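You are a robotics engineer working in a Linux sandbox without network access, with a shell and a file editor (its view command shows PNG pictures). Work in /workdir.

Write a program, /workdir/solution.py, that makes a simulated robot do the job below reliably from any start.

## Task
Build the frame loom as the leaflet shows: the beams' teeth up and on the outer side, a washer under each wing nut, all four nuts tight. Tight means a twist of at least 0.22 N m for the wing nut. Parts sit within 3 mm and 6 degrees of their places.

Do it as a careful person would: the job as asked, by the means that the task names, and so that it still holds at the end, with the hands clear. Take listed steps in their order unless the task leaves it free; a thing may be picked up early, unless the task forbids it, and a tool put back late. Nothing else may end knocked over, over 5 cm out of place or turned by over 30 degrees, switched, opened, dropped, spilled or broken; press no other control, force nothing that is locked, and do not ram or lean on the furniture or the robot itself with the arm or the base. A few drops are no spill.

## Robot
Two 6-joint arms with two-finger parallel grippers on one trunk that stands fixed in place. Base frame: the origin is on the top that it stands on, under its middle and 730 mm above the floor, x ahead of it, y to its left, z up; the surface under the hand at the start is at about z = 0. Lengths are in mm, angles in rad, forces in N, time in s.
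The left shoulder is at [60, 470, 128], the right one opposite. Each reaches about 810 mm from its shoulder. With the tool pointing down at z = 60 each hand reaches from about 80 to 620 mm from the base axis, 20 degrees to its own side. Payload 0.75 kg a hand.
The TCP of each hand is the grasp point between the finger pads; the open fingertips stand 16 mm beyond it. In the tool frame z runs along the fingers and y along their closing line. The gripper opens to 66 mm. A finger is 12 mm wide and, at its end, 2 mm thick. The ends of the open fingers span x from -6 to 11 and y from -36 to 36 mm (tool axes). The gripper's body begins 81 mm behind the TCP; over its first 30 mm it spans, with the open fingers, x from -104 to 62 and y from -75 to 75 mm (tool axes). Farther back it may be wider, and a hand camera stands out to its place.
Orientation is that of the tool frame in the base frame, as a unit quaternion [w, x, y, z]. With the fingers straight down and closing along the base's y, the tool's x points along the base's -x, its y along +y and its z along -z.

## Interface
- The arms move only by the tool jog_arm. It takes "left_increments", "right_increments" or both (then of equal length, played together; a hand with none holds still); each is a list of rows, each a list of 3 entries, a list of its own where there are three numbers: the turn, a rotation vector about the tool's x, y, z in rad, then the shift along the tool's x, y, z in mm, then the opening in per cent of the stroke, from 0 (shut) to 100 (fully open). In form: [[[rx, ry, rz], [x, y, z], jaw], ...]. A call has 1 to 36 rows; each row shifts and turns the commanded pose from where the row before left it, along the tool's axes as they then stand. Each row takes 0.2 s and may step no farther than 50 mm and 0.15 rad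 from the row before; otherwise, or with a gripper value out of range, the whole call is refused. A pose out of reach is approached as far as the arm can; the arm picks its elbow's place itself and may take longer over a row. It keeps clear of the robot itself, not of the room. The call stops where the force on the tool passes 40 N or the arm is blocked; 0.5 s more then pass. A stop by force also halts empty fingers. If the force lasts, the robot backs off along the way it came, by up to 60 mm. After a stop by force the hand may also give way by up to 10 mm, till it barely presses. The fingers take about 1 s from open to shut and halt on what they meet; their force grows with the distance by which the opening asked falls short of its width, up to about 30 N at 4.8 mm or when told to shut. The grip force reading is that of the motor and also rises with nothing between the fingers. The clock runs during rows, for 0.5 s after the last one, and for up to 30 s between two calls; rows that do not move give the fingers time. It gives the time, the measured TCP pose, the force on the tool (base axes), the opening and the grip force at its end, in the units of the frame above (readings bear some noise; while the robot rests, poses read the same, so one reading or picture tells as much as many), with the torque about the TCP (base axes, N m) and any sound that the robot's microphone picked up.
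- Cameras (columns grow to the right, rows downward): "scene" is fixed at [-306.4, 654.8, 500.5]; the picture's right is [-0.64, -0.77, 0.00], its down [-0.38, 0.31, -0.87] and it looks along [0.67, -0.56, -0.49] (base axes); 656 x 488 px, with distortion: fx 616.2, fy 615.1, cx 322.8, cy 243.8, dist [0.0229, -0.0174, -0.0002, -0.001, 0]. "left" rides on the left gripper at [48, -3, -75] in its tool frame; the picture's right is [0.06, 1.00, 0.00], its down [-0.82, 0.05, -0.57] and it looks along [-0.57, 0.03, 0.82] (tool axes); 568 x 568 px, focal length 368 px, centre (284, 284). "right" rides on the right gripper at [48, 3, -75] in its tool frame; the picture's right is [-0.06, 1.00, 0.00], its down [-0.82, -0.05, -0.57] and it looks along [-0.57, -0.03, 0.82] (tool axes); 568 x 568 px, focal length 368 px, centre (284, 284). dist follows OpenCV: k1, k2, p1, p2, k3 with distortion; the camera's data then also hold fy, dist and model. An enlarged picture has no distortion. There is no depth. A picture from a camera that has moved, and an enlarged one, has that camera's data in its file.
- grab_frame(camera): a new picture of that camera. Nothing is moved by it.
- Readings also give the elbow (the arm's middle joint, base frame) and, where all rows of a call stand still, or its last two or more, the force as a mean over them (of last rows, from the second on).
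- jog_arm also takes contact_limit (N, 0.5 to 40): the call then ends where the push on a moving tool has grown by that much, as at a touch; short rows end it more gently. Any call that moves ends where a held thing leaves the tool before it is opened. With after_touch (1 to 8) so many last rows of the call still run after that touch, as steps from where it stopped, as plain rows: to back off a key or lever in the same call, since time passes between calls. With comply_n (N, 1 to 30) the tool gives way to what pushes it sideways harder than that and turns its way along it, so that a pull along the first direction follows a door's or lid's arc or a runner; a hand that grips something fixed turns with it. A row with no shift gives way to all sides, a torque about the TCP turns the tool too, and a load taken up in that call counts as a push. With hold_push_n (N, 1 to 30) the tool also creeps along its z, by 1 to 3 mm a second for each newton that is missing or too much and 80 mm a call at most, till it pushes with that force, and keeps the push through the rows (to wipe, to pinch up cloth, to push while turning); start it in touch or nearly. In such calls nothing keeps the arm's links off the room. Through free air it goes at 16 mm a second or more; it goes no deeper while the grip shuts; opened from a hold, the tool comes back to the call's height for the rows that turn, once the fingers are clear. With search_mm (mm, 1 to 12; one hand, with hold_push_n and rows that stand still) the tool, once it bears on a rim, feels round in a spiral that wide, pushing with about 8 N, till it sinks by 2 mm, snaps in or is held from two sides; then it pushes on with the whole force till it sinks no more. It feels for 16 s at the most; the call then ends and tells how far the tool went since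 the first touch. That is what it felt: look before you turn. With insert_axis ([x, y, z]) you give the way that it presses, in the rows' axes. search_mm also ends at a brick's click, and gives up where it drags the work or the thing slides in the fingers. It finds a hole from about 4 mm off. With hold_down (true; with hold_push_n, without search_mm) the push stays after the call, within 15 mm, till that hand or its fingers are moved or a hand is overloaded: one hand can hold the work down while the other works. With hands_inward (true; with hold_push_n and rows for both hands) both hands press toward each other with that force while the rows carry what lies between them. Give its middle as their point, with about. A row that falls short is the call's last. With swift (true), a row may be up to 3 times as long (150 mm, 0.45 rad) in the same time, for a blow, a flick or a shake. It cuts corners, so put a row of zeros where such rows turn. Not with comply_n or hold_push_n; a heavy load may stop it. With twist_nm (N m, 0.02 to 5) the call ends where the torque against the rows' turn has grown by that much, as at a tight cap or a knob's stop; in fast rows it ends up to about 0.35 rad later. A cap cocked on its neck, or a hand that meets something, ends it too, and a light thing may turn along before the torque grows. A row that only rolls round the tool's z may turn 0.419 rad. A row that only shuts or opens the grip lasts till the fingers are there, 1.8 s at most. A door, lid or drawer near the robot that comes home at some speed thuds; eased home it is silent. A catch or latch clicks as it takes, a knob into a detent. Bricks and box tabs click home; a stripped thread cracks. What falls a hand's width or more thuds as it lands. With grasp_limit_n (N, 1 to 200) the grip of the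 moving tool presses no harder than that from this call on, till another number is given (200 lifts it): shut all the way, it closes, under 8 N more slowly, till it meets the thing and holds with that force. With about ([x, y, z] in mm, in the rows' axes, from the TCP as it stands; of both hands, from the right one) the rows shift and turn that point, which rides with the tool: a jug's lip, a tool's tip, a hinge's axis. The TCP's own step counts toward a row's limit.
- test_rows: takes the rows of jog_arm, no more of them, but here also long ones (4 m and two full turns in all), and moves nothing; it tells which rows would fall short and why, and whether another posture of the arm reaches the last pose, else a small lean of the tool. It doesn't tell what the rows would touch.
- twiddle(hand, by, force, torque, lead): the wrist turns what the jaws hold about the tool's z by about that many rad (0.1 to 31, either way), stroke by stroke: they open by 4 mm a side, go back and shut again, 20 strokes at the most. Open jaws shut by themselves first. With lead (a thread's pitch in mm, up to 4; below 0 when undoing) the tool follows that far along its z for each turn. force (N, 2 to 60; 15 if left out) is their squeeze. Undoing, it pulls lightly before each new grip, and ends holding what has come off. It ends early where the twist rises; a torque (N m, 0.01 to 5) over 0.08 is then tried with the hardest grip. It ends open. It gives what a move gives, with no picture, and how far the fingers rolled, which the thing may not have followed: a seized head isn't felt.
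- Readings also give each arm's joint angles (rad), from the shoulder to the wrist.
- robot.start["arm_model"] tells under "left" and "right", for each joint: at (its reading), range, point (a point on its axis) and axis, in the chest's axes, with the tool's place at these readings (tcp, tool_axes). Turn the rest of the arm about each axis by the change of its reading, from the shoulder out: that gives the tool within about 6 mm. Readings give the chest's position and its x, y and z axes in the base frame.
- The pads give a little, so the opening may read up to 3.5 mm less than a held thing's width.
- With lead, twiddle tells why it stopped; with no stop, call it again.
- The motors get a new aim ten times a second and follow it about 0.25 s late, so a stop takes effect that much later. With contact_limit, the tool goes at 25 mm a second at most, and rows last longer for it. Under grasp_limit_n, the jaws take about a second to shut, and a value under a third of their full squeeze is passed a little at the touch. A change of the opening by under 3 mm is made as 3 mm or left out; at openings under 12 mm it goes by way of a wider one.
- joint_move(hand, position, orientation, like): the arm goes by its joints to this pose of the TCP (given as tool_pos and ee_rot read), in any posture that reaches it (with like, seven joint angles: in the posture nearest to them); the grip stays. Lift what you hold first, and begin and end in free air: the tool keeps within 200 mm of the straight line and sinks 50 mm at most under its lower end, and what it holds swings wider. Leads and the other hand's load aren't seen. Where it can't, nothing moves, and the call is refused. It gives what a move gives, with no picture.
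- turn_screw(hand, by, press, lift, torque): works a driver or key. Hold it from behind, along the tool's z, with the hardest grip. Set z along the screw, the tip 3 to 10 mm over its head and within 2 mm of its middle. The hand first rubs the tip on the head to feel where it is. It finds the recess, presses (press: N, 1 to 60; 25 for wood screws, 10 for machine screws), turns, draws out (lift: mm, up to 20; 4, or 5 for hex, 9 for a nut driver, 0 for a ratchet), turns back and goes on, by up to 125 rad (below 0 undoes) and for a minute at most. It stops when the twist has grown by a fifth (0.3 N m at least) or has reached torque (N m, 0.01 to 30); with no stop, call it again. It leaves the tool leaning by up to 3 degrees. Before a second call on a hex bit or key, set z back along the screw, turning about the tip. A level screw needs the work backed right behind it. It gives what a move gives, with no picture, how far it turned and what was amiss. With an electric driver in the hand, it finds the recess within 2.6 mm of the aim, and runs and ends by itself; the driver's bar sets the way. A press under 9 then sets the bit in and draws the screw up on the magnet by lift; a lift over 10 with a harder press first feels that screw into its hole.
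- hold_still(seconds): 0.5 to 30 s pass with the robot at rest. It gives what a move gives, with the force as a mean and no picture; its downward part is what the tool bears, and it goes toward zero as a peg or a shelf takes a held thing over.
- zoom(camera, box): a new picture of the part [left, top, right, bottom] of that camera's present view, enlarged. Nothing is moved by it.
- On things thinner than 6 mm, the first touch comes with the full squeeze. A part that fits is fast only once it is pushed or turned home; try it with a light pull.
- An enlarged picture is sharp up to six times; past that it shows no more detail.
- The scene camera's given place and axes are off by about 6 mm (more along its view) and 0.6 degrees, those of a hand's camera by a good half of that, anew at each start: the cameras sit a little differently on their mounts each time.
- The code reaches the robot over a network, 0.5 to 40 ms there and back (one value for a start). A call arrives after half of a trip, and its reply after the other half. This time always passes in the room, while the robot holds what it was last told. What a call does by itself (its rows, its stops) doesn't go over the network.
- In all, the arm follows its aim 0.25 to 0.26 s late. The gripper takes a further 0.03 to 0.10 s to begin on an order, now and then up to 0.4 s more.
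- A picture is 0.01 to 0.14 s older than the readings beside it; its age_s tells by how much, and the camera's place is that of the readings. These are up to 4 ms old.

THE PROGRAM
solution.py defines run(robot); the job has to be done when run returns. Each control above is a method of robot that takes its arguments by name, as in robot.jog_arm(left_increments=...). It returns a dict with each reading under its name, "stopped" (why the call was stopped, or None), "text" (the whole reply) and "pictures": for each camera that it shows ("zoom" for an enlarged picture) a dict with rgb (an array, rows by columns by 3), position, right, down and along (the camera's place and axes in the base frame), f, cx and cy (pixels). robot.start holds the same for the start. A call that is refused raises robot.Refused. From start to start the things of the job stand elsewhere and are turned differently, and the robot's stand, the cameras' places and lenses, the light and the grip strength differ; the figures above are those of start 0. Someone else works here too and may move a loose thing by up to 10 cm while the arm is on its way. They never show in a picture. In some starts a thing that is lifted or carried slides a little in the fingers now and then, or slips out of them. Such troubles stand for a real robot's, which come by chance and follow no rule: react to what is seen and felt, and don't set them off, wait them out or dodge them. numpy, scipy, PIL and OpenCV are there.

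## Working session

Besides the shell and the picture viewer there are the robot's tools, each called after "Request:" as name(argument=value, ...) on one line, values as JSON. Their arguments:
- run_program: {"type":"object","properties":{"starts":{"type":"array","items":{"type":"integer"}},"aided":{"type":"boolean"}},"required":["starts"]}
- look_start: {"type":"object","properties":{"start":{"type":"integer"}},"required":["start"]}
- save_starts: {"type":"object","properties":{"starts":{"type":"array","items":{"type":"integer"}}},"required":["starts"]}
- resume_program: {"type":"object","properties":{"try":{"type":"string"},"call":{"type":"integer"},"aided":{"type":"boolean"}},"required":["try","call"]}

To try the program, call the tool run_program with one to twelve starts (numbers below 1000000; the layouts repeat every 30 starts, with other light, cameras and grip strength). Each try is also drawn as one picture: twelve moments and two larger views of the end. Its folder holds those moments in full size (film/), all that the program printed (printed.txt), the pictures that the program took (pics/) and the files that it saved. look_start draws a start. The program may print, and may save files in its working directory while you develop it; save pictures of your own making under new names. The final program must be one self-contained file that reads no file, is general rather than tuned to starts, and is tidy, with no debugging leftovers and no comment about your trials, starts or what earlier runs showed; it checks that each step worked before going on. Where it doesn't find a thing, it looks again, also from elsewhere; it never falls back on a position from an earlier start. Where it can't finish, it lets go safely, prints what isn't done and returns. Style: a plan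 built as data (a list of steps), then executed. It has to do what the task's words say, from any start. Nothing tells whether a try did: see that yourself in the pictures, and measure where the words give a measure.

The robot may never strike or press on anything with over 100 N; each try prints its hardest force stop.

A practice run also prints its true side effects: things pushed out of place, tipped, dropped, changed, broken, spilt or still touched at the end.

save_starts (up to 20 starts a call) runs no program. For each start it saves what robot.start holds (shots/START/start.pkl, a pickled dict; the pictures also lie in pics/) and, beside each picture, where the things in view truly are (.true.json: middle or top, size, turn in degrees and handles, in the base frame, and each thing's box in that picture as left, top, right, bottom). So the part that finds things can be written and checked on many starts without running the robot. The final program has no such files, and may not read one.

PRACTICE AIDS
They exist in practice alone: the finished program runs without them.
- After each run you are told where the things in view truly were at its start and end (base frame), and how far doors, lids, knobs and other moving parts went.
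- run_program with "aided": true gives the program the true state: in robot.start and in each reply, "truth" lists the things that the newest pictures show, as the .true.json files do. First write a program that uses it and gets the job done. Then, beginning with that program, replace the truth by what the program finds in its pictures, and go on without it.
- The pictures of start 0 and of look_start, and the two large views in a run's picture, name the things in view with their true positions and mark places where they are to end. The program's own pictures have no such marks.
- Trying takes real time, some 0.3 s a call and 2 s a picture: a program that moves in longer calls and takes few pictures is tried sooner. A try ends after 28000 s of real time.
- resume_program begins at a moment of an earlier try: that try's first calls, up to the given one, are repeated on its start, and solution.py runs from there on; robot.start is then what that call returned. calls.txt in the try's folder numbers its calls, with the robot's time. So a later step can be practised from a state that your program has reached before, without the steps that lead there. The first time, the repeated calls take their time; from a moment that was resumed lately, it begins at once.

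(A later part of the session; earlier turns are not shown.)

```bash
cd /workdir; ls; ls src dev tools runs; cat src/10_geometry.py src/20_shapes.py
```

```text
dev
pics
runs
shots
solution.py
src
start0
tmp
tools
dev:
__pycache__
base.py
lib0.py
off.py
parts0.py
plot.py
refine.py
runs
shapes0.py
t1.py
t10.py
t11.py
t12.py
t13.py
t14.py
t15.py
t16.py
t17.py
t18.py
t19.py
t2.py
t3.py
t4.py
t5.py
t6.py
t7.py
t8.py
t9.py
tmp
vis0.py
x010.py

runs:
002_start1
004_start13
005_start13
006_start13
007_start10
007_start20
007_start3
008_start10
008_start20
008_start3
009_start10
009_start20
009_start3
010_start12
010_start22
010_start6
011_start12
011_start22
011_start6

src:
10_geometry.py
20_shapes.py
30_vision.py
40_arm.py

tools:
kin.py
sheet.py
tab.py
"""Builds the frame loom: beams, washers, wing nuts, lease stick, heddle blocks, heddle bar."""
import cv2
import numpy as np

cv2.setNumThreads(1)
rad, deg, norm = np.radians, np.degrees, np.linalg.norm
EX, EY, EZ = np.eye(3)


# ---------------------------------------------------------------- rigid motions

def rot(vector):
    return cv2.Rodrigues(np.asarray(vector, float))[0]


def rot_log(R):
    sine = np.array([R[2, 1] - R[1, 2], R[0, 2] - R[2, 0], R[1, 0] - R[0, 1]]) / 2
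    angle = np.arctan2(norm(sine), (np.trace(R) - 1) / 2)
    if angle > 3:
        return cv2.Rodrigues(np.ascontiguousarray(R))[0].ravel()
    return sine * (angle / norm(sine) if angle > 1e-9 else 1)


def rot_x(a):
    c, s = np.cos(a), np.sin(a)
    return np.array([[1, 0, 0], [0, c, -s], [0, s, c]])


def rot_y(a):
    c, s = np.cos(a), np.sin(a)
    return np.array([[c, 0, s], [0, 1, 0], [-s, 0, c]])


def rot_z(a):
    c, s = np.cos(a), np.sin(a)
    return np.array([[c, -s, 0], [s, c, 0], [0, 0, 1]])


def pose(R=None, p=(0, 0, 0)):
    T = np.eye(4)
    if R is not None:
        T[:3, :3] = R
    T[:3, 3] = p
    return T


def shift(x=0.0, y=0.0, z=0.0):
    return pose(None, (x, y, z))


def flat(x, y, yaw, z=0.0):
    return pose(rot_z(yaw), (x, y, z))


def inv(T):
    return pose(T[:3, :3].T, -T[:3, :3].T @ T[:3, 3])


def apply(T, points):
    return np.asarray(points, float) @ T[:3, :3].T + T[:3, 3]


def nudge(T, step):
    """T shifted by step[:3] and turned about its own origin by step[3:], along the outer axes."""
    return pose(rot(step[3:]) @ T[:3, :3], T[:3, 3] + step[:3])


def gap(A, B):
    """The step for which nudge(A, step) is B."""
    return np.concatenate([B[:3, 3] - A[:3, 3], rot_log(B[:3, :3] @ A[:3, :3].T)])


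def unit(v):
    v = np.asarray(v, float)
    return v / np.maximum(norm(v, axis=-1, keepdims=True), 1e-12)


def wrap(a):
    return (a + np.pi) % (2 * np.pi) - np.pi


def yaw_of(T):
    return np.arctan2(T[1, 0], T[0, 0])


def dot(a, b):
    return (a * b).sum(-1)


# ---------------------------------------------------------------- shapes

WOOD, STEEL, BRASS, BEAM, TOOTH, RED, BLUE, CAP, HOLE, DARK, SLATE, PAPER = range(12)
EDGE, SIDE, RIM = range(3)


def rectangle(x0, x1, y0, y1, z):
    return np.array([[x0, y0, z], [x1, y0, z], [x1, y1, z], [x0, y1, z]], float)


class Shape:
    """A part made of convex solids, with its edges sampled into points."""

    def __init__(self, step):
        self.step, self.rows, self.solids, self.corners, self.stuffs = step, [], [], [], []

    def add(self, X, along, n1, n2, radius, stuff, kind, length):
        extra = np.tile([radius, stuff, kind, length, len(self.solids)], (len(X), 1))
        self.rows.append(np.hstack([*np.broadcast_arrays(X, along, n1, n2), extra]))

    def line(self, a, b, n1, n2, radius, stuff, kind):
        n = max(1, int(round(norm(b - a) / self.step)))
        X = a + np.outer((np.arange(n) + 0.5) / n, b - a)
        self.add(X, unit(b - a), n1, n2, radius, stuff, kind, norm(b - a) / n)

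    def loft(self, low, high, stuff, bevel=0.0, edges=True):
        """The solid between two polygons with equally many corners."""
        corners, n = np.vstack([low, high]), len(low)
        faces = [[i, (i + 1) % n, n + (i + 1) % n, n + i] for i in range(n)] + [range(n), range(n, 2 * n)]
        middles = np.array([corners[f].mean(0) for f in faces])
        normals = unit([np.cross(corners[f], np.roll(corners[f], -1, 0)).sum(0) for f in faces])
        normals *= np.sign(dot(normals, middles - corners.mean(0)))[:, None]
        for i in range(n * edges):
            j = (i + 1) % n
            for a, b, f, g in ((i, j, i, n), (n + i, n + j, i, n + 1), (j, n + j, i, j)):
                inward = -bevel * (normals[f] + normals[g]) / (1 + normals[f] @ normals[g])
                trim = bevel * unit(corners[b] - corners[a]) / 2
                self.line(corners[a] + inward + trim, corners[b] + inward - trim,
                          normals[f], normals[g], bevel, stuff, EDGE)
        self.solids.append(np.c_[normals, dot(normals, middles)])
        self.corners.append(corners)
        self.stuffs.append(stuff)

    def box(self, x, y, length, width, z0, z1, stuff, bevel=0.0):
        span = x - length / 2, x + length / 2, y - width / 2, y + width / 2
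        self.loft(rectangle(*span, z0), rectangle(*span, z1), stuff, bevel)

    def plate(self, outline, thickness, stuff, bevel=0.0):
        """An outline in x and z, given a thickness in y."""
        low, high = (np.insert(np.array(outline, float), 1, s * thickness / 2, axis=1) for s in (-1, 1))
        self.loft(low, high, stuff, bevel)

    def ring(self, x, y, r, z, up, stuff, kind, bevel=0.0):
        n = max(24, int(2 * np.pi * r / self.step))
        a = np.arange(n) * 2 * np.pi / n
        out = np.c_[np.cos(a), np.sin(a), 0 * a]
        self.add(out * r + [x, y, z], np.cross(EZ, out), -out if kind == RIM else out,
                 up * EZ, bevel, stuff, kind, 2 * np.pi * r / n)

    def post(self, x, y, r, z0, z1, stuff, bevel=0.0, loose=False):
        for side in (1, -1):
            self.line(np.array([x, y, z0 + bevel]), np.array([x, y, z1 - bevel]), side * EX, EX, r, stuff, SIDE)
        self.ring(x, y, r - bevel, z1 - bevel, 1, stuff, EDGE, bevel)
        if loose:
            self.ring(x, y, r - bevel, z0 + bevel, -1, stuff, EDGE, bevel)
        a = np.arange(10) * np.pi / 5
        low = np.c_[x + r * np.cos(a), y + r * np.sin(a), 0 * a + z0]
        self.loft(low, low + (z1 - z0) * EZ, stuff, edges=False)

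    def hole(self, x, y, r, z0, z1, stuff=HOLE):
        self.ring(x, y, r, z0, -1, stuff, RIM)
        self.ring(x, y, r, z1, 1, stuff, RIM)

    def done(self):
        rows = np.vstack(self.rows)
        self.X, self.t, self.n1, self.n2 = (rows[:, i:i + 3] for i in (0, 3, 6, 9))
        self.radius, self.length = rows[:, 12], rows[:, 15]
        self.stuff, self.kind, self.owner = (rows[:, i].astype(int) for i in (13, 14, 16))
        self.owner[self.kind == RIM] = -1
        self.lot = (np.arange(len(rows)) * 0.6180339887) % 1
        self.planes = np.zeros((len(self.solids), max(map(len, self.solids)), 4)) + [0, 0, 0, 1e3]
        for i, planes in enumerate(self.solids):
            self.planes[i, :len(planes)] = planes
        self.middles = np.array([c.mean(0) for c in self.corners])
        self.spans = np.array([norm(c - c.mean(0), axis=1).max() for c in self.corners])
        self.tips = np.vstack(self.corners)
        self.middle = (self.tips.min(0) + self.tips.max(0)) / 2
        self.size = norm(self.tips - self.middle, axis=1).max()
        self.skin = np.vstack([self.tips, self.X[(self.kind != RIM) & (self.lot < self.length / 4)]])
        return self

    def outline(self, eye, chosen=slice(None)):
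        """Points on the contour as seen from eye, their outward directions, and which of them show."""
        X, t, n1, n2, kind = (a[chosen] for a in (self.X, self.t, self.n1, self.n2, self.kind))
        view = unit(eye - X)
        f1, f2 = dot(n1, view), dot(n2, view)
        out = unit(np.cross(t, view))
        outward = np.where((kind == RIM)[:, None], n1, n1 + n2)
        out *= np.where(kind == SIDE, dot(n1, n2), np.sign(dot(out, outward)))[:, None]
        shows = np.where(kind == EDGE, f1 * f2 < 0, (kind == SIDE) | (f2 > 0.25))
        return X + out * self.radius[chosen, None], out, shows

    def hides(self, eye, points, owner=None, margin=0.0):
        """Which of the points lie behind or within this shape, seen from eye."""
        ray, off = points - eye, self.middles - eye
        near = dot(off, off) - (unit(ray) @ off.T) ** 2 < (self.spans + 2 * margin) ** 2
        if owner is not None:
            near &= owner[:, None] != np.arange(len(off))
        i, k = np.nonzero(near)
        planes = self.planes[k]
        room = planes[..., 3] + margin - planes[..., :3] @ eye
        speed = dot(planes[..., :3], ray[i, None])
        meet = room / np.where(speed == 0, 1e-12, speed)
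        enter = np.where(speed < 0, meet, 0).max(1, initial=0)
        leave = np.where(speed >= 0, meet, 1).min(1, initial=1)
        hidden = np.zeros(len(points), bool)
        hidden[i[leave - enter > 1e-4]] = True
        return hidden

    def distance(self, points, most):
        """About how near the nearest of the points comes to this shape, up to most."""
        points = points[((points > self.tips.min(0) - most) & (points < self.tips.max(0) + most)).all(1)]
        i, k = np.nonzero(norm(points[:, None] - self.middles, axis=2) < self.spans + most)
        planes = self.planes[k]
        return (dot(planes[..., :3], points[i, None]) - planes[..., 3]).max(1).min(initial=most)
```

```bash
cd /workdir; cat src/30_vision.py src/40_arm.py
```

```text
# ---------------------------------------------------------------- pictures

# hue (degrees), saturation and log brightness, all against the table's grey
ANY = (-9, 9)
COLOURS = {WOOD: ((-68, -46), (0.26, 0.72), ANY), BRASS: ((-100, -58), (0.62, 9), ANY),
           BEAM: ((-45, -22), (0.30, 0.9), ANY), RED: ((-20, 0), (0.40, 9), ANY),
           BLUE: ((118, 168), (0.13, 9), ANY), CAP: ((-50, -22), (0.22, 0.6), (-9, -0.2)),
           STEEL: (None, (-9, 0.22), (-0.45, 9)), TOOTH: (None, (-9, 0.27), (-0.35, 9)),
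           DARK: (None, (-9, 0.3), (-9, -0.5)), SLATE: (None, (-9, 0.12), (-9, -0.3)),
           PAPER: (None, (-9, 0.22), (0.1, 9)), HOLE: (None, ANY, ANY)}
HUED = np.array([COLOURS[stuff][0] is not None for stuff in range(len(COLOURS))])


def within(x, span, soft):
    return np.clip(np.minimum(x - span[0], span[1] - x) / soft + 0.5, 0, 1)


def like(colours, stuff):
    hue, saturation, light = colours
    hues, saturations, lights = COLOURS[stuff]
    score = within(saturation, saturations, 0.1) * within(light, lights, 0.2)
    return score if hues is None else score * within(hue, hues, 6)


class View:
    """A picture with the pose T of its camera."""

    def __init__(self, picture, T, grey):
        self.rgb, self.T = picture['rgb'], T
        self.f, self.c = float(picture['f']), np.array([picture['cx'], picture['cy']]) - 0.5
        self.size = np.array(self.rgb.shape[1::-1])
        self.blurred, self.blocked = {}, np.zeros(self.rgb.shape[:2], bool)
        self.grey = self.table_grey(grey)

    def table_grey(self, usual):
        L = np.log(cv2.resize(self.rgb, None, fx=0.125, fy=0.125, interpolation=cv2.INTER_AREA) + 6.0).reshape(-1, 3)
        if usual is None:
            return np.median(L[(np.ptp(L, axis=1) < 0.25) & (L.mean(1) > np.log(70))], 0)
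        light = (L - usual).mean(1)
        plain = light[(np.ptp(L - usual, axis=1) < 0.045) & (abs(light - 0.05) < 0.33)]
        return usual + np.median(np.r_[plain, np.zeros(len(L) // 25)])

    def smooth(self, sigma):
        if sigma not in self.blurred:
            self.blurred[sigma] = cv2.GaussianBlur(self.rgb.astype(np.float32), (0, 0), sigma)
        return self.blurred[sigma]

    def pixels(self, points):
        local = (points - self.T[:3, 3]) @ self.T[:3, :3]
        return local[..., :2] / np.maximum(local[..., 2:], 1.0) * self.f + self.c, local[..., 2]

    def ground(self, pixels, z):
        """Where the rays of these pixels meet the level z."""
        xy = (np.asarray(pixels, float) - self.c) / self.f
        rays = np.concatenate([xy, np.ones_like(xy[..., :1])], -1) @ self.T[:3, :3].T
        return self.T[:3, 3] + rays * (z - self.T[2, 3]) / np.minimum(rays[..., 2:], -0.02)

    def colours(self, rgb):
        L = np.log(rgb + 6) - self.grey.astype(np.float32)
        u, v = L[..., 0] - L[..., 1], L[..., 2] - L[..., 1]
        return deg(np.arctan2(v, u)), np.hypot(u, v), L.mean(-1)

    def likeness(self, stuff):
        if 'colours' not in self.blurred:
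            self.blurred['colours'] = self.colours(self.smooth(1.4))
        return like(self.blurred['colours'], stuff)

    def paint(self, shape, T, project=None, size=None):
        """A picture of the shape's stuffs, with -1 beside it."""
        canvas = np.full((self.size if size is None else size)[::-1], -1, np.int16)
        for i in np.argsort(-norm(apply(T, shape.middles) - self.T[:3, 3], axis=1)):
            at, depth = (project or self.pixels)(apply(T, shape.corners[i]))
            if depth.min() > 1:
                hull = cv2.convexHull((np.clip(at, -3e4, 3e4) * 8).round().astype(np.int32))
                cv2.fillConvexPoly(canvas, hull, int(shape.stuffs[i]), shift=3)
        return canvas


def find_edges(view, shape, T, reach, blockers, spacing=4.0):
    """Looks along the normals of the shape's contour for the edges in the picture."""
    eye = apply(inv(T), view.T[:3, 3])
    X, out, shows = shape.outline(eye)
    W = apply(T, X)
    at, depth = view.pixels(W)
    along = view.pixels(W + 0.1 * shape.t @ T[:3, :3].T)[0] - at
    dense = np.where((shape.stuff == HOLE) | (shape.kind == SIDE), 2.0, 1.0)
    k = np.nonzero(shows & (depth > 15) & (at > 3).all(1) & (at < view.size - 4).all(1)
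                   & (shape.lot < norm(along, axis=1) * 10 * shape.length * dense / spacing))[0]
    k = k[~view.blocked[at[k, 1].round().astype(int), at[k, 0].round().astype(int)]]
    k = k[~shape.hides(eye, X[k] + 0.3 * out[k], shape.owner[k], -0.1)]
    for other, place in blockers:
        k = k[~other.hides(apply(inv(place), view.T[:3, 3]), apply(inv(place), W[k] + 0.5 * EZ))]
    if len(k) == 0:
        return None
    W, at, stuff, along = W[k], at[k], shape.stuff[k], unit(along[k])
    normal = along[:, ::-1] * [1, -1]
    normal *= np.sign(dot(normal, view.pixels(W + 0.1 * out[k] @ T[:3, :3].T)[0] - at))[:, None]
    pitch = 1.0 if reach < 16 else 2.0
    n = int(np.ceil(reach / pitch)) + 3
    steps = np.arange(-n, n + 1) * pitch
    line = at[:, None] + steps[None, :, None] * normal[:, None]
    profile = sum(cv2.remap(view.smooth(0.7 * pitch), (line + s * along[:, None]).astype(np.float32), None,
                            cv2.INTER_LINEAR, borderMode=cv2.BORDER_REPLICATE) for s in (-1.3, 0, 1.3)) / 3
    colours = view.colours(profile)
    change = (profile[:, 2:] - profile[:, :-2]) / np.exp(view.grey).astype(np.float32)
    light = change.mean(-1)
    slope = np.sqrt(dot(change, change) - 2.6 * light ** 2)
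    inside = np.zeros(profile.shape[:2])
    for s in np.unique(stuff):
        inside[stuff == s] = like([c[stuff == s] for c in colours], s)
    strength = slope[:, 2:-2]
    peak = (strength >= slope[:, 1:-3]) & (strength > slope[:, 3:-1])
    score = peak * strength ** 2 / (strength ** 2 + 0.07 ** 2) * np.maximum(inside[:, 1:-5], inside[:, :-6])
    score *= 1 - 0.9 * HUED[stuff, None] * np.minimum(inside[:, 5:-1], inside[:, 6:])
    score *= (stuff != HOLE)[:, None] | (light[:, 2:-2] < 0)
    best = (score * (0.3 + strength) * np.exp(-(steps[3:-3] / reach) ** 2)).argmax(1)
    rows = np.arange(len(k))
    a, b, c = (slope[rows, best + j] for j in (1, 2, 3))
    offset = steps[best + 3] + pitch * np.clip(0.5 * (a - c) / np.minimum(a - 2 * b + c, -1e-9), -0.5, 0.5)
    weight = np.where(score[rows, best] > 0.2, score[rows, best], 0)
    return dict(k=k, X=X[k], normal=normal, found=at + offset[:, None] * normal, weight=weight, view=view)


def misses(edges, T):
    """Pixel misses along the normals, and their slopes against a nudge of T."""
    view, normal = edges['view'], edges['normal']
    W = apply(T, edges['X'])
    at, depth = view.pixels(W)
    slope = np.c_[normal, -dot(normal, at - view.c) / view.f] * (view.f / depth)[:, None] @ view.T[:3, :3].T
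    return dot(edges['found'] - at, normal), np.hstack([slope, np.cross(W - T[:3, 3], slope)])


def fit(shape, guess, spread, views, reaches, blockers=(), start=None):
    """The pose near guess (covariance: spread) at which the shape's contour lies on the pictures' edges."""
    prior = np.linalg.inv(spread)
    T = guess if start is None else start
    for reach in reaches:
        found = [e for e in (find_edges(view, shape, T, reach, blockers) for view in views) if e]
        if not found:
            return None
        weight = np.concatenate([e['weight'] for e in found])
        for scale in reach * np.array([0.6, 0.4, 0.25, 0.18]):
            miss, J = map(np.concatenate, zip(*[misses(e, T) for e in found]))
            w = weight / (1 + (miss / max(scale, 0.7)) ** 2) ** 2 / max(1.0, 0.3 * reach) ** 2
            H = J.T * w @ J + prior
            T = nudge(T, np.linalg.solve(H, J.T * w @ miss + prior @ gap(T, guess)))
    good = (weight > 0) & (abs(miss) < 1.5)
    return dict(T=T, covariance=np.linalg.inv(H), share=good.mean(), count=good.sum(), edges=found,
                rms=np.sqrt((miss[good] ** 2).sum() / max(1, good.sum())))


def spread_of(across, up, tilt, turn):
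    """A pose's covariance from millimetres and degrees."""
    return np.diag(np.r_[across, across, up, rad([tilt, tilt, turn])] ** 2)


def spread_about(T, centre, mm, degrees):
    """The covariance of T if it swings about centre."""
    A = np.eye(6)
    A[:3, 3:] = np.cross(np.eye(3), T[:3, 3] - centre).T
    return A @ spread_of(mm, mm, degrees, degrees) @ A.T


# ---------------------------------------------------------------- arms

LIMITS = np.array([[-2.5, -1.6, 0.5, -1.9, 0.12, -3.0], [2.5, 1.2, 3.0, 1.9, 2.15, 3.0]])
LINKS = [(0, 0, 0), (0, 0, 0), (59.55, 0, 300), (0, 0, 200), (0, 0, 100), (0, 0, 199.8)]
UPPER, FORE, HAND = np.hypot(59.55, 300), 300.0, 199.8
STROKE = 66.0
# how far off the base, the joint zeros, the camera mount and the sag of three joints may be
DOUBTS = np.r_[6, 6, 3, 0.012, 0.012, 0.02, rad([2, 2, 2, 4, 3, 4]), 4, 4, 4, [0.006] * 3, [0.01] * 3]


class Stopped(Exception):
    """A move ended before its last row."""


def forward(q):
    """The tool's pose, from the shoulder."""
    R, p = np.eye(3), np.zeros(3)
    for angle, link, turn in zip(q, LINKS, (rot_z, rot_y, rot_y, rot_z, rot_y, rot_z)):
        p = p + R @ link
        R = R @ turn(angle)
    return pose(R, p)


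def backward(T):
    """The joint angles for a pose of the tool; beyond reach the elbow is straight."""
    x, y, z = T[:3, 3] - HAND * T[:3, 2]
    cosine = np.clip((x * x + y * y + z * z - UPPER ** 2 - FORE ** 2) / (2 * UPPER * FORE), -1, 1)
    bend, kink = np.arccos(cosine), np.arctan2(LINKS[2][0], LINKS[2][2])
    waist = np.arctan2(y, x)
    lean = np.arctan2(np.hypot(x, y), z) - np.arctan2(FORE * np.sin(bend), UPPER + FORE * cosine) - kink
    M = (rot_z(waist) @ rot_y(lean + bend + kink)).T @ T[:3, :3]
    return np.array([waist, lean, bend + kink, np.arctan2(M[1, 2], M[0, 2]),
                     np.arccos(np.clip(M[2, 2], -1, 1)), np.arctan2(M[2, 1], -M[2, 0])])


def from_quaternion(wxyz):
    w, v = wxyz[0], np.array(wxyz[1:])
    return rot(unit(v) * 2 * np.arctan2(norm(v), w))


def camera_pose(picture):
    u, _, v = np.linalg.svd(np.array([picture['right'], picture['down'], picture['along']]).T)
    return pose(u @ v, picture['position'])


def between(A, B, pace, turn=0.12):
    """Poses along the straight way from A to B."""
    step = gap(A, B)
    n = int(max(1, np.ceil(norm(step[:3]) / pace), np.ceil(norm(step[3:]) / turn)))
    return [nudge(A, step * i / n) for i in range(1, n + 1)]


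class Arm:
    """Moves one arm. Poses are true ones, as far as the calibration in self.errors tells."""

    def __init__(self, robot, side):
        self.robot, self.side = robot, side
        start = robot.start
        self.shoulder = shift(*np.add(start['arm_model'][side]['point'][1], start['chest position']))
        hand = 1 if side == 'left' else -1
        self.given_mount = pose(rot_z(rad(90 - 3.43 * hand)) @ rot_x(rad(-35.07)), (48, -2.88 * hand, -74.7))
        self.errors, self.skews, self.grey = np.zeros(len(DOUBTS)), [], None
        self.lens = {key: start['pictures'][side][key] for key in ('f', 'cx')}
        self.note(start)
        self.aim, self.bias, self.jaw = self.q.copy(), np.zeros(6), STROKE

    def note(self, reply):
        self.read = pose(from_quaternion(reply[self.side + '_ee_rot']), reply[self.side + '_tool_pos'])
        self.q = self.joints_of(self.read)
        self.opening, self.twist = reply[self.side + '_opening'], np.array(reply[self.side + '_torque'])

    def joints_of(self, read):
        return backward(inv(self.shoulder) @ read)

    @property
    def base(self):
        return nudge(self.shoulder, self.errors[:6])

    @property
    def mount(self):
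        return nudge(self.given_mount, self.errors[12:18])

    @property
    def tool(self):
        return self.tool_at(self.q)

    def offsets(self, q):
        fore = np.sin(q[1] + q[2])
        sag = self.errors[18:] * [(np.sin(q[1] + 0.2) + fore) / 2, fore, np.sin(q[1] + q[2] + q[4])]
        return self.errors[6:12] + [0, sag[0], sag[1], 0, sag[2], 0]

    def tool_at(self, q):
        return self.base @ forward(q + self.offsets(q))

    def solve(self, T):
        """The joint readings at which the tool truly stands at T, or None."""
        true = backward(inv(self.base) @ T)
        q = true - self.offsets(true - self.offsets(true))
        return q if ((q > LIMITS[0]) & (q < LIMITS[1])).all() else None

    @staticmethod
    def friction(q):
        """How far each joint trails its aim while it moves."""
        load = (np.sin(q[1] + 0.2) + np.sin(q[1] + q[2])) / 2
        return rad([0.2, 0.15 + 0.5 * load, 0.33, 0.08, 0.05, 0.25])

    def send(self, aims, jaws, **options):
        """Plays one row for each of the aims, which are joint angles."""
        last, rows = forward(self.aim), []
        for aim, jaw in zip(aims, jaws):
            T = forward(aim)
            for part in between(last, T, 49, 0.148):
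                step = inv(last) @ part
                rows.append([rot_log(step[:3, :3]).tolist(), step[:3, 3].tolist(), 100 * jaw / STROKE])
                last = part
        self.aim, self.jaw = aims[-1], jaws[-1]
        self.play(rows, **options)

    def play(self, rows, **options):
        for i in range(0, len(rows), 36):
            reply = self.robot.jog_arm(**{self.side + '_increments': rows[i:i + 36]}, **options)
            self.note(reply)
            if reply['stopped']:
                self.aim, self.bias = self.q.copy(), np.zeros(6)
                raise Stopped(reply['stopped'])

    def follow(self, path, jaw=None, learn=True):
        """Runs through joint angles, leading each joint by its friction."""
        before = self.q
        heading, aims = np.zeros(6), []
        for q, last in zip(path, [before] + path[:-1]):
            heading = np.clip(heading + (q - last) / rad(0.06), -1, 1)
            aims.append(q + self.bias + heading * self.friction(q))
        self.send(aims, [self.jaw if jaw is None else jaw] * len(aims))
        if learn:
            moved = np.clip((self.q - before) / rad(0.1), -1, 1) if len(path) == 1 else heading
            band = self.friction(self.q)
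            lag = self.aim - self.q
            self.bias = np.where(abs(moved) == 1, lag - moved * band,
                                 np.clip(self.bias, lag - 0.7 * band, lag + 0.7 * band))

    def line(self, T, pace=30.0, jaw=None, learn=True):
        path = [self.solve(P) for P in between(self.tool, T, pace)]
        if any(q is None for q in path):
            raise Stopped('the way leads out of reach')
        self.follow(path, jaw, learn)

    def swing(self, q, pace=40.0, jaw=None):
        """Goes to the joint angles q with all joints turning evenly."""
        n = max(len(between(forward(self.q), forward(q), pace)), int(abs(q - self.q).max() / 0.14) + 1)
        self.follow([self.q + (q - self.q) * i / n for i in range(1, n + 1)], jaw)

    def grip(self, jaw, **options):
        self.send([self.aim], [jaw], **options)

    def look(self, points=None):
        """A picture from the hand's camera, enlarged round the points if there are any."""
        if points is None:
            picture = self.robot.grab_frame(camera=self.side)['pictures'][self.side]
        else:
            local = apply(inv(self.tool @ self.mount), points)
            at = local[:, :2] / np.maximum(local[:, 2:], 1) * self.lens['f'] + self.lens['cx']
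            half = np.clip(np.ptp(at, axis=0).max() / 2 + 16, 50, self.lens['cx'])
            middle = np.clip((at.min(0) + at.max(0)) / 2, half, 2 * self.lens['cx'] - half)
            box = np.r_[middle - half, middle + half].round().astype(int).tolist()
            picture = self.robot.zoom(camera=self.side, box=box)['pictures']['zoom']
        read = camera_pose(picture) @ inv(self.given_mount)
        self.skews.append(read[:3, 3] - self.read[:3, 3])
        q = self.joints_of(shift(*-np.median(self.skews, 0)) @ read)
        view = View(picture, self.tool_at(q) @ self.mount, self.grey)
        view.q, view.tool = q, self.tool_at(q)
        return view

    def calibrate(self, sights, target, spread):
        """Fits self.errors and the target's pose to sights of it: (joints, pose from the camera, covariance)."""
        def residuals(x):
            self.errors = x[6:] * DOUBTS
            T = nudge(target, root @ x[:6])
            return np.concatenate([w @ gap(T, self.tool_at(q) @ self.mount @ seen)
                                   for (q, seen, _), w in zip(sights, weights)])

        root = np.linalg.cholesky(spread)
        weights = [np.linalg.inv(np.linalg.cholesky(covariance)) for _, _, covariance in sights]
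        x = np.r_[np.zeros(6), self.errors / DOUBTS]
        for _ in range(5):
            r = residuals(x)
            J = np.array([residuals(x + 1e-4 * e) - r for e in np.eye(len(x))]).T / 1e-4
            sizes = norm(r.reshape(-1, 6), axis=1)
            trust = np.repeat(1 / (1 + (sizes / max(6, 2 * np.median(sizes))) ** 4), 6)
            x -= np.linalg.solve(J.T * trust @ J + np.eye(len(x)), J.T * trust @ r + x)
        return nudge(target, root @ x[:6]), norm(residuals(x).reshape(-1, 6), axis=1)
```

```bash
cd /workdir; cat dev/base.py dev/parts0.py dev/x010.py
```

```text
import sys,os,pickle,time,glob,json
sys.path.insert(0,'/workdir/dev')
for _f in sorted(glob.glob('/workdir/src/[1-4]*.py')): exec(compile(open(_f).read(),_f,'exec'))
exec(open('/workdir/dev/parts0.py').read())
np.set_printoptions(precision=2,suppress=True,linewidth=160)
DOWN=np.diag([-1.,1,-1])
def down(p,yaw=0,pitch=0,roll=0): return pose(rot_z(rad(yaw))@DOWN@rot_y(rad(pitch))@rot_x(rad(roll)),p)
def finger_mask(v):
    d=v.likeness(DARK)>.5; d[:185]=False
    return cv2.dilate(cv2.morphologyEx(d.astype(np.uint8),cv2.MORPH_OPEN,np.ones((7,7))),np.ones((9,9)))>0
def draw(v,s,T,im=None,col=(0,255,0),k=1):
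    im=cv2.resize(v.rgb,None,fx=k,fy=k,interpolation=cv2.INTER_CUBIC) if im is None else im
    eye=apply(inv(T),v.T[:3,3]);X,o,m=s.outline(eye);X=X[m];m=~s.hides(eye,X+.2*o[m],s.owner[m],-.1);at,d=v.pixels(apply(T,X[m]))
    for u in np.round((at[d>5]+.5)*k-.5).astype(int):
        if 0<=u[0]<im.shape[1] and 0<=u[1]<im.shape[0]: im[u[1],u[0]]=col
    return im
def sheet(ims,cols,f,size=None):
    from PIL import Image
    ims=[cv2.resize(i,(size,size),interpolation=cv2.INTER_AREA) if size else i for i in ims]
    while len(ims)%cols: ims.append(0*ims[0])
    Image.fromarray(np.vstack([np.hstack(ims[i:i+cols]) for i in range(0,len(ims),cols)])).save(f,quality=90)
class Spy:
    """counts calls so pictures can be matched to files"""
    def __init__(s,r): s.r=r;s.n=0;s.start=r.start;s.Refused=r.Refused;s.last=r.start;s.truth={}
    def __getattr__(s,k):
        f=getattr(s.r,k)
        def g(*a,**o):
            s.n+=1;x=f(*a,**o)
            if 'clock' in x: s.last=x
            s.reply=x
            return x
        return g
def frame_shape(P):
    s=Shape(1.0)
    for y in (-85,85):
        s.box(0,y,300,P['W'],0,P['H'],WOOD,P['bev'])
        for x in (-130,130): s.post(x,y,P['br'],P['H'],P['bh'],STEEL,.5)
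        for x in (P['p0'],P['p1'],P['p2']): s.post(x,y,P['pr'],P['H'],P['ph'],BRASS,.5)
    for x in (-95,95): s.box(x,0,P['cw'],150,0,P['ch'],WOOD,P['bev'])
    return s.done()
def beam_shape(P):
    s=Shape(1.0);s.box(0,0,P['W'],P['L'],0,P['H'],BEAM,P['bev'])
    for y in (-85,85): s.hole(0,y,P['hr'],0,P['H'])
    for i in range(-6,7): s.box(P['tx'],P['pitch']*i,P['tw'],P['tl'],P['H'],P['th'],TOOTH,.6)
    return s.done()
def stick_shape(P):
    s=Shape(1.0);s.box(0,0,P['W'],P['L'],0,P['H'],RED,P['bev'])
    for y in (-85,85): s.hole(0,y,P['hr'],0,P['H'])
    return s.done()
def bar_shape(P):
    s=Shape(1.0);s.box(0,0,P['W'],2*P['c0'],P['cw']/2-P['H']/2,P['cw']/2+P['H']/2,WOOD,P['bev'])
    for y in (-1,1): s.box(0,y*(P['c0']+P['c1'])/2,P['cw'],P['c1']-P['c0'],0,P['cw'],CAP,P['cb'])
    return s.done()
def block_shape(P):
    s=Shape(.5);s.box(0,0,P['L'],P['W'],0,P['b'],BLUE,P['bev']);s.box(0,0,2*P['o'],P['W'],P['b']-2,P['f'],BLUE,P['bev'])
    for g in (-1,1):
        s.plate([(g*x,z) for x,z in ((P['i'],P['f']-2),(P['o'],P['f']-2),(P['o'],P['H']),(P['i2'],P['H']),(P['i'],P['h2']))],P['W'],BLUE,P['bev'])
        s.hole(g*P['hx'],0,P['hr'],0,P['b'])
    return s.done()
def nut_shape(P):
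    s=Shape(.25);s.post(0,0,P['r'],0,P['h'],BRASS,P['bev'],True)
    for g in (-1,1): s.plate([(g*P[f'x{i}'],P[f'z{i}']) for i in range(7)],P['t'],BRASS,P['wb'])
    return s.done()
def washer_shape(P):
    s=Shape(.25);s.post(0,0,P['r'],0,P['h'],STEEL,.1,True);s.hole(0,0,P['hr'],0,P['h']);return s.done()
def board_shape(P):
    s=Shape(1.);s.box(0,0,P['W'],P['L'],0,P['H'],SLATE,P['bev']);s.box(P['rx'],0,P['rw'],P['rl'],P['H'],16,SLATE,.3);return s.done()
def finger_shape(P):
    s=Shape(.5);s.loft(rectangle(P['x0'],P['x1'],P['y0'],P['y1'],P['z']),rectangle(P['X0'],P['X1'],P['Y0'],P['Y1'],-24),DARK);return s.done()
PAR=dict(frame=dict(W=28,H=18,bev=1.2,br=2.85,bh=45,p0=-60,p1=2,p2=48,pr=2.85,ph=31.5,cw=28,ch=12),
 beam=dict(W=30,L=210,H=15,bev=1.2,hr=3.5,tx=10,pitch=9,tw=6,tl=5,th=23),
 stick=dict(W=20,L=200,H=9,bev=1,hr=3.5),bar=dict(W=18,H=18,c0=97,c1=111,cw=24,bev=1,cb=1),
 block=dict(L=64,W=20,b=8,o=16,f=18,i=9.5,i2=12,h2=36,H=40,bev=.8,hx=23,hr=3.5),
 nut=dict(r=7,h=9,bev=.6,t=3,wb=.5,x0=5,z0=3,x1=13,z1=6,x2=17.5,z2=12,x3=17.2,z3=16,x4=14,z4=18,x5=10,z5=17,x6=5,z6=9),
 washer=dict(r=9,h=1.6,hr=3.3),board=dict(W=130,L=170,H=8,bev=1,rx=-32,rw=5,rl=160),
 finger=dict(x0=-6,x1=6,y0=-1,y1=1,z=16,X0=-12,X1=14,Y0=2,Y1=22))
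def S(k,**o): return globals()[k+'_shape']({**PAR[k],**o})
exec(open('/workdir/dev/base.py').read())
def aimed(arm,P,dist,yaw,pitch,roll=0,row=120):
    T=down((0,0,0),yaw,pitch,roll);C=T@arm.mount
    ray=C[:3,:3]@unit([0,(row-284)/368,1]);T[:3,3]=np.asarray(P,float)-ray*dist-C[:3,3];return T
def run(robot):
    robot=Spy(robot);st=int(os.getcwd().split('start')[-1]);rng=np.random.default_rng(st)
    th={}
    for c in ('scene','left','right'):
        for t in json.load(open(f'/workdir/shots/{st}/pics/000_{c}.true.json'))['things']: th[(t['name'],tuple(t['centre']))]=t
    th=list(th.values());f=[t for t in th if t['name']=='loom frame'][0];F=flat(*f['centre'][:2],rad(f['yaw']));FS=S('frame')
    arms={h:Arm(robot,h) for h in ('left','right')};log=[]
    park={'left':down((260,430,230),-10),'right':down((260,-430,230),10)}
    def keep(a,v,tag,**k):
        log.append(dict(tag=tag,side=a.side,rgb=cv2.imencode('.png',v.rgb)[1],f=v.f,c=v.c,T=v.T,q=v.q,tool=v.tool,grey=v.grey,opening=a.opening,errors=a.errors.copy(),**k));pickle.dump(log,open('views.pkl','wb'))
    def go(a,T,up=170):
        q=a.solve(T)
        if q is None or q[4]<.3 or abs(q[3])>1.3: return False
        if a.tool[2,3]<up: a.line(shift(z=up-a.tool[2,3])@a.tool)
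        H=a.solve(shift(z=max(0,up-T[2,3]))@T)
        if H is None: return False
        a.swing(H);a.line(T);a.grip(a.jaw);return True
    arms['right'].swing(arms['right'].solve(park['right']))
    for h,a in arms.items():
        head=-45 if h=='left' else 55;sights=[];spread=spread_of(20,.05,.01,6) if h=='left' else spread_of(.3,.05,.01,.05)
        spots=[((0,0),330,0,10,0),((60,0),250,-55,5,10),((60,0),250,55,0,-10),((100,-60),190,0,-15,0),((-20,-60),200,30,15,15),((-20,-60),200,-30,-5,-18),((110,40),170,70,10,0),((110,40),170,-75,10,0),((60,-80),160,0,20,0),((0,-80),180,10,-20,0)]
        for (u,w),dist,yaw,pitch,roll in spots:
            P=F[:3,3]+[w,u if h=='left' else -u-40,18]
            if not go(a,aimed(a,P,dist,head+yaw,pitch,roll,160),100): print('skip');continue
            v=a.look();v.blocked=finger_mask(v)
            if a.grey is None: a.grey=v.grey
            wide=len(sights)<3;sp=spread_about(F,v.tool[:3,3],8,4)
            r=fit(FS,F,sp,[v],[40,40,24,15,8,4,3,3] if wide else [24,15,8,4,3,3])
            if not r or r['share']<.6: print('bad',r and r['share']);continue
            sights.append((v.q,inv(v.T)@r['T'],r['covariance']+spread_about(F,v.tool[:3,3],.15,.03)))
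            e=gap(F,r['T']);e[:3]+=np.cross(e[3:],P-F[:3,3]);keep(a,v,'frame',pose=r['T'])
            F2,res=a.calibrate(sights,flat(*F[:2,3],yaw_of(F)),spread)
            if h=='left': F=F2
            print(h,'share %.2f'%r['share'],'pred err',e*[1,1,1,57,57,57],'res',res.round(1))
        print(h,a.errors[:3],deg(a.errors[3:12]),a.errors[12:15],deg(a.errors[15:]),F[:3,3],deg(yaw_of(F)))
        log.append(dict(tag='cal',side=h,errors=a.errors.copy(),F=F))
        go(a,park[h])
        for jaw in (66,40,20,8):
            a.grip(jaw);a.grip(jaw);v=a.look(apply(a.tool,[[0,-jaw/2-12,16],[0,jaw/2+12,16],[0,0,-20]]));keep(a,v,'finger')
        a.grip(66)
        names=('warp beam','lease stick','heddle bar') if h=='left' else ('heddle block','wing nut','washer','parts board')
        for name in names:
            c=[t for t in th if t['name']==name];c.sort(key=lambda t:norm(np.subtract(t['centre'],a.shoulder[:3,3]+[250,0,0])))
            for t in c[:2 if name=='wing nut' else 1]:
                P=np.array(t['centre'],float);big=max(t['size'])>100;hd=deg(np.arctan2(*(P-a.shoulder[:3,3])[1::-1]));R=max(t['size'])/2
                for yaw,pitch,roll in ((0,10,0),(-70,0,0),(70,0,0),(0,-25,0),(-120,-10,0),(120,-10,0)):
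                    if not go(a,aimed(a,P,240 if big else 165,hd+yaw,pitch,roll,140),110): continue
                    v=a.look(None if big else P+R*1.1*np.r_[np.eye(3),-np.eye(3)]);keep(a,v,name,truth=t)
        # settle test
        for i in range(8):
            ang=rng.uniform(-1,.2)*(1 if h=='left' else -1);r=rng.uniform(280,540);p=a.shoulder[:3,3]+[r*np.cos(ang),r*np.sin(ang),0];p[2]=110;p[0]=min(p[0],450)
            T=down(p,deg(ang)+rng.uniform(-60,60));go(a,shift(z=20)@T,170);o=''
            for k in range(6):
                a.line(T,10);e=gap(T,a.tool);o+=' %.1f,%.1f,%.1f/%.1f'%(e[0],e[1],e[2],deg(norm(e[3:])))
            print('r%d'%r,o,'|',end='')
            for k in range(1,5):
                T2=shift(z=-4*k)@T;a.line(T2,10);e=gap(T2,a.tool);print(' %.1f,%.1f,%.1f'%tuple(e[:3]),end='')
            print()
        go(a,park[h])
    L,R=arms.values()
    for yaw in (0,90,180):
        go(L,down((300,130,200),yaw-90 if yaw<180 else 80))
        go(R,aimed(R,(300,130,270),330,90,-45,0,200),200);v=R.look();keep(R,v,'hand',other=L.tool)
    print('clock',robot.last['clock'])
```

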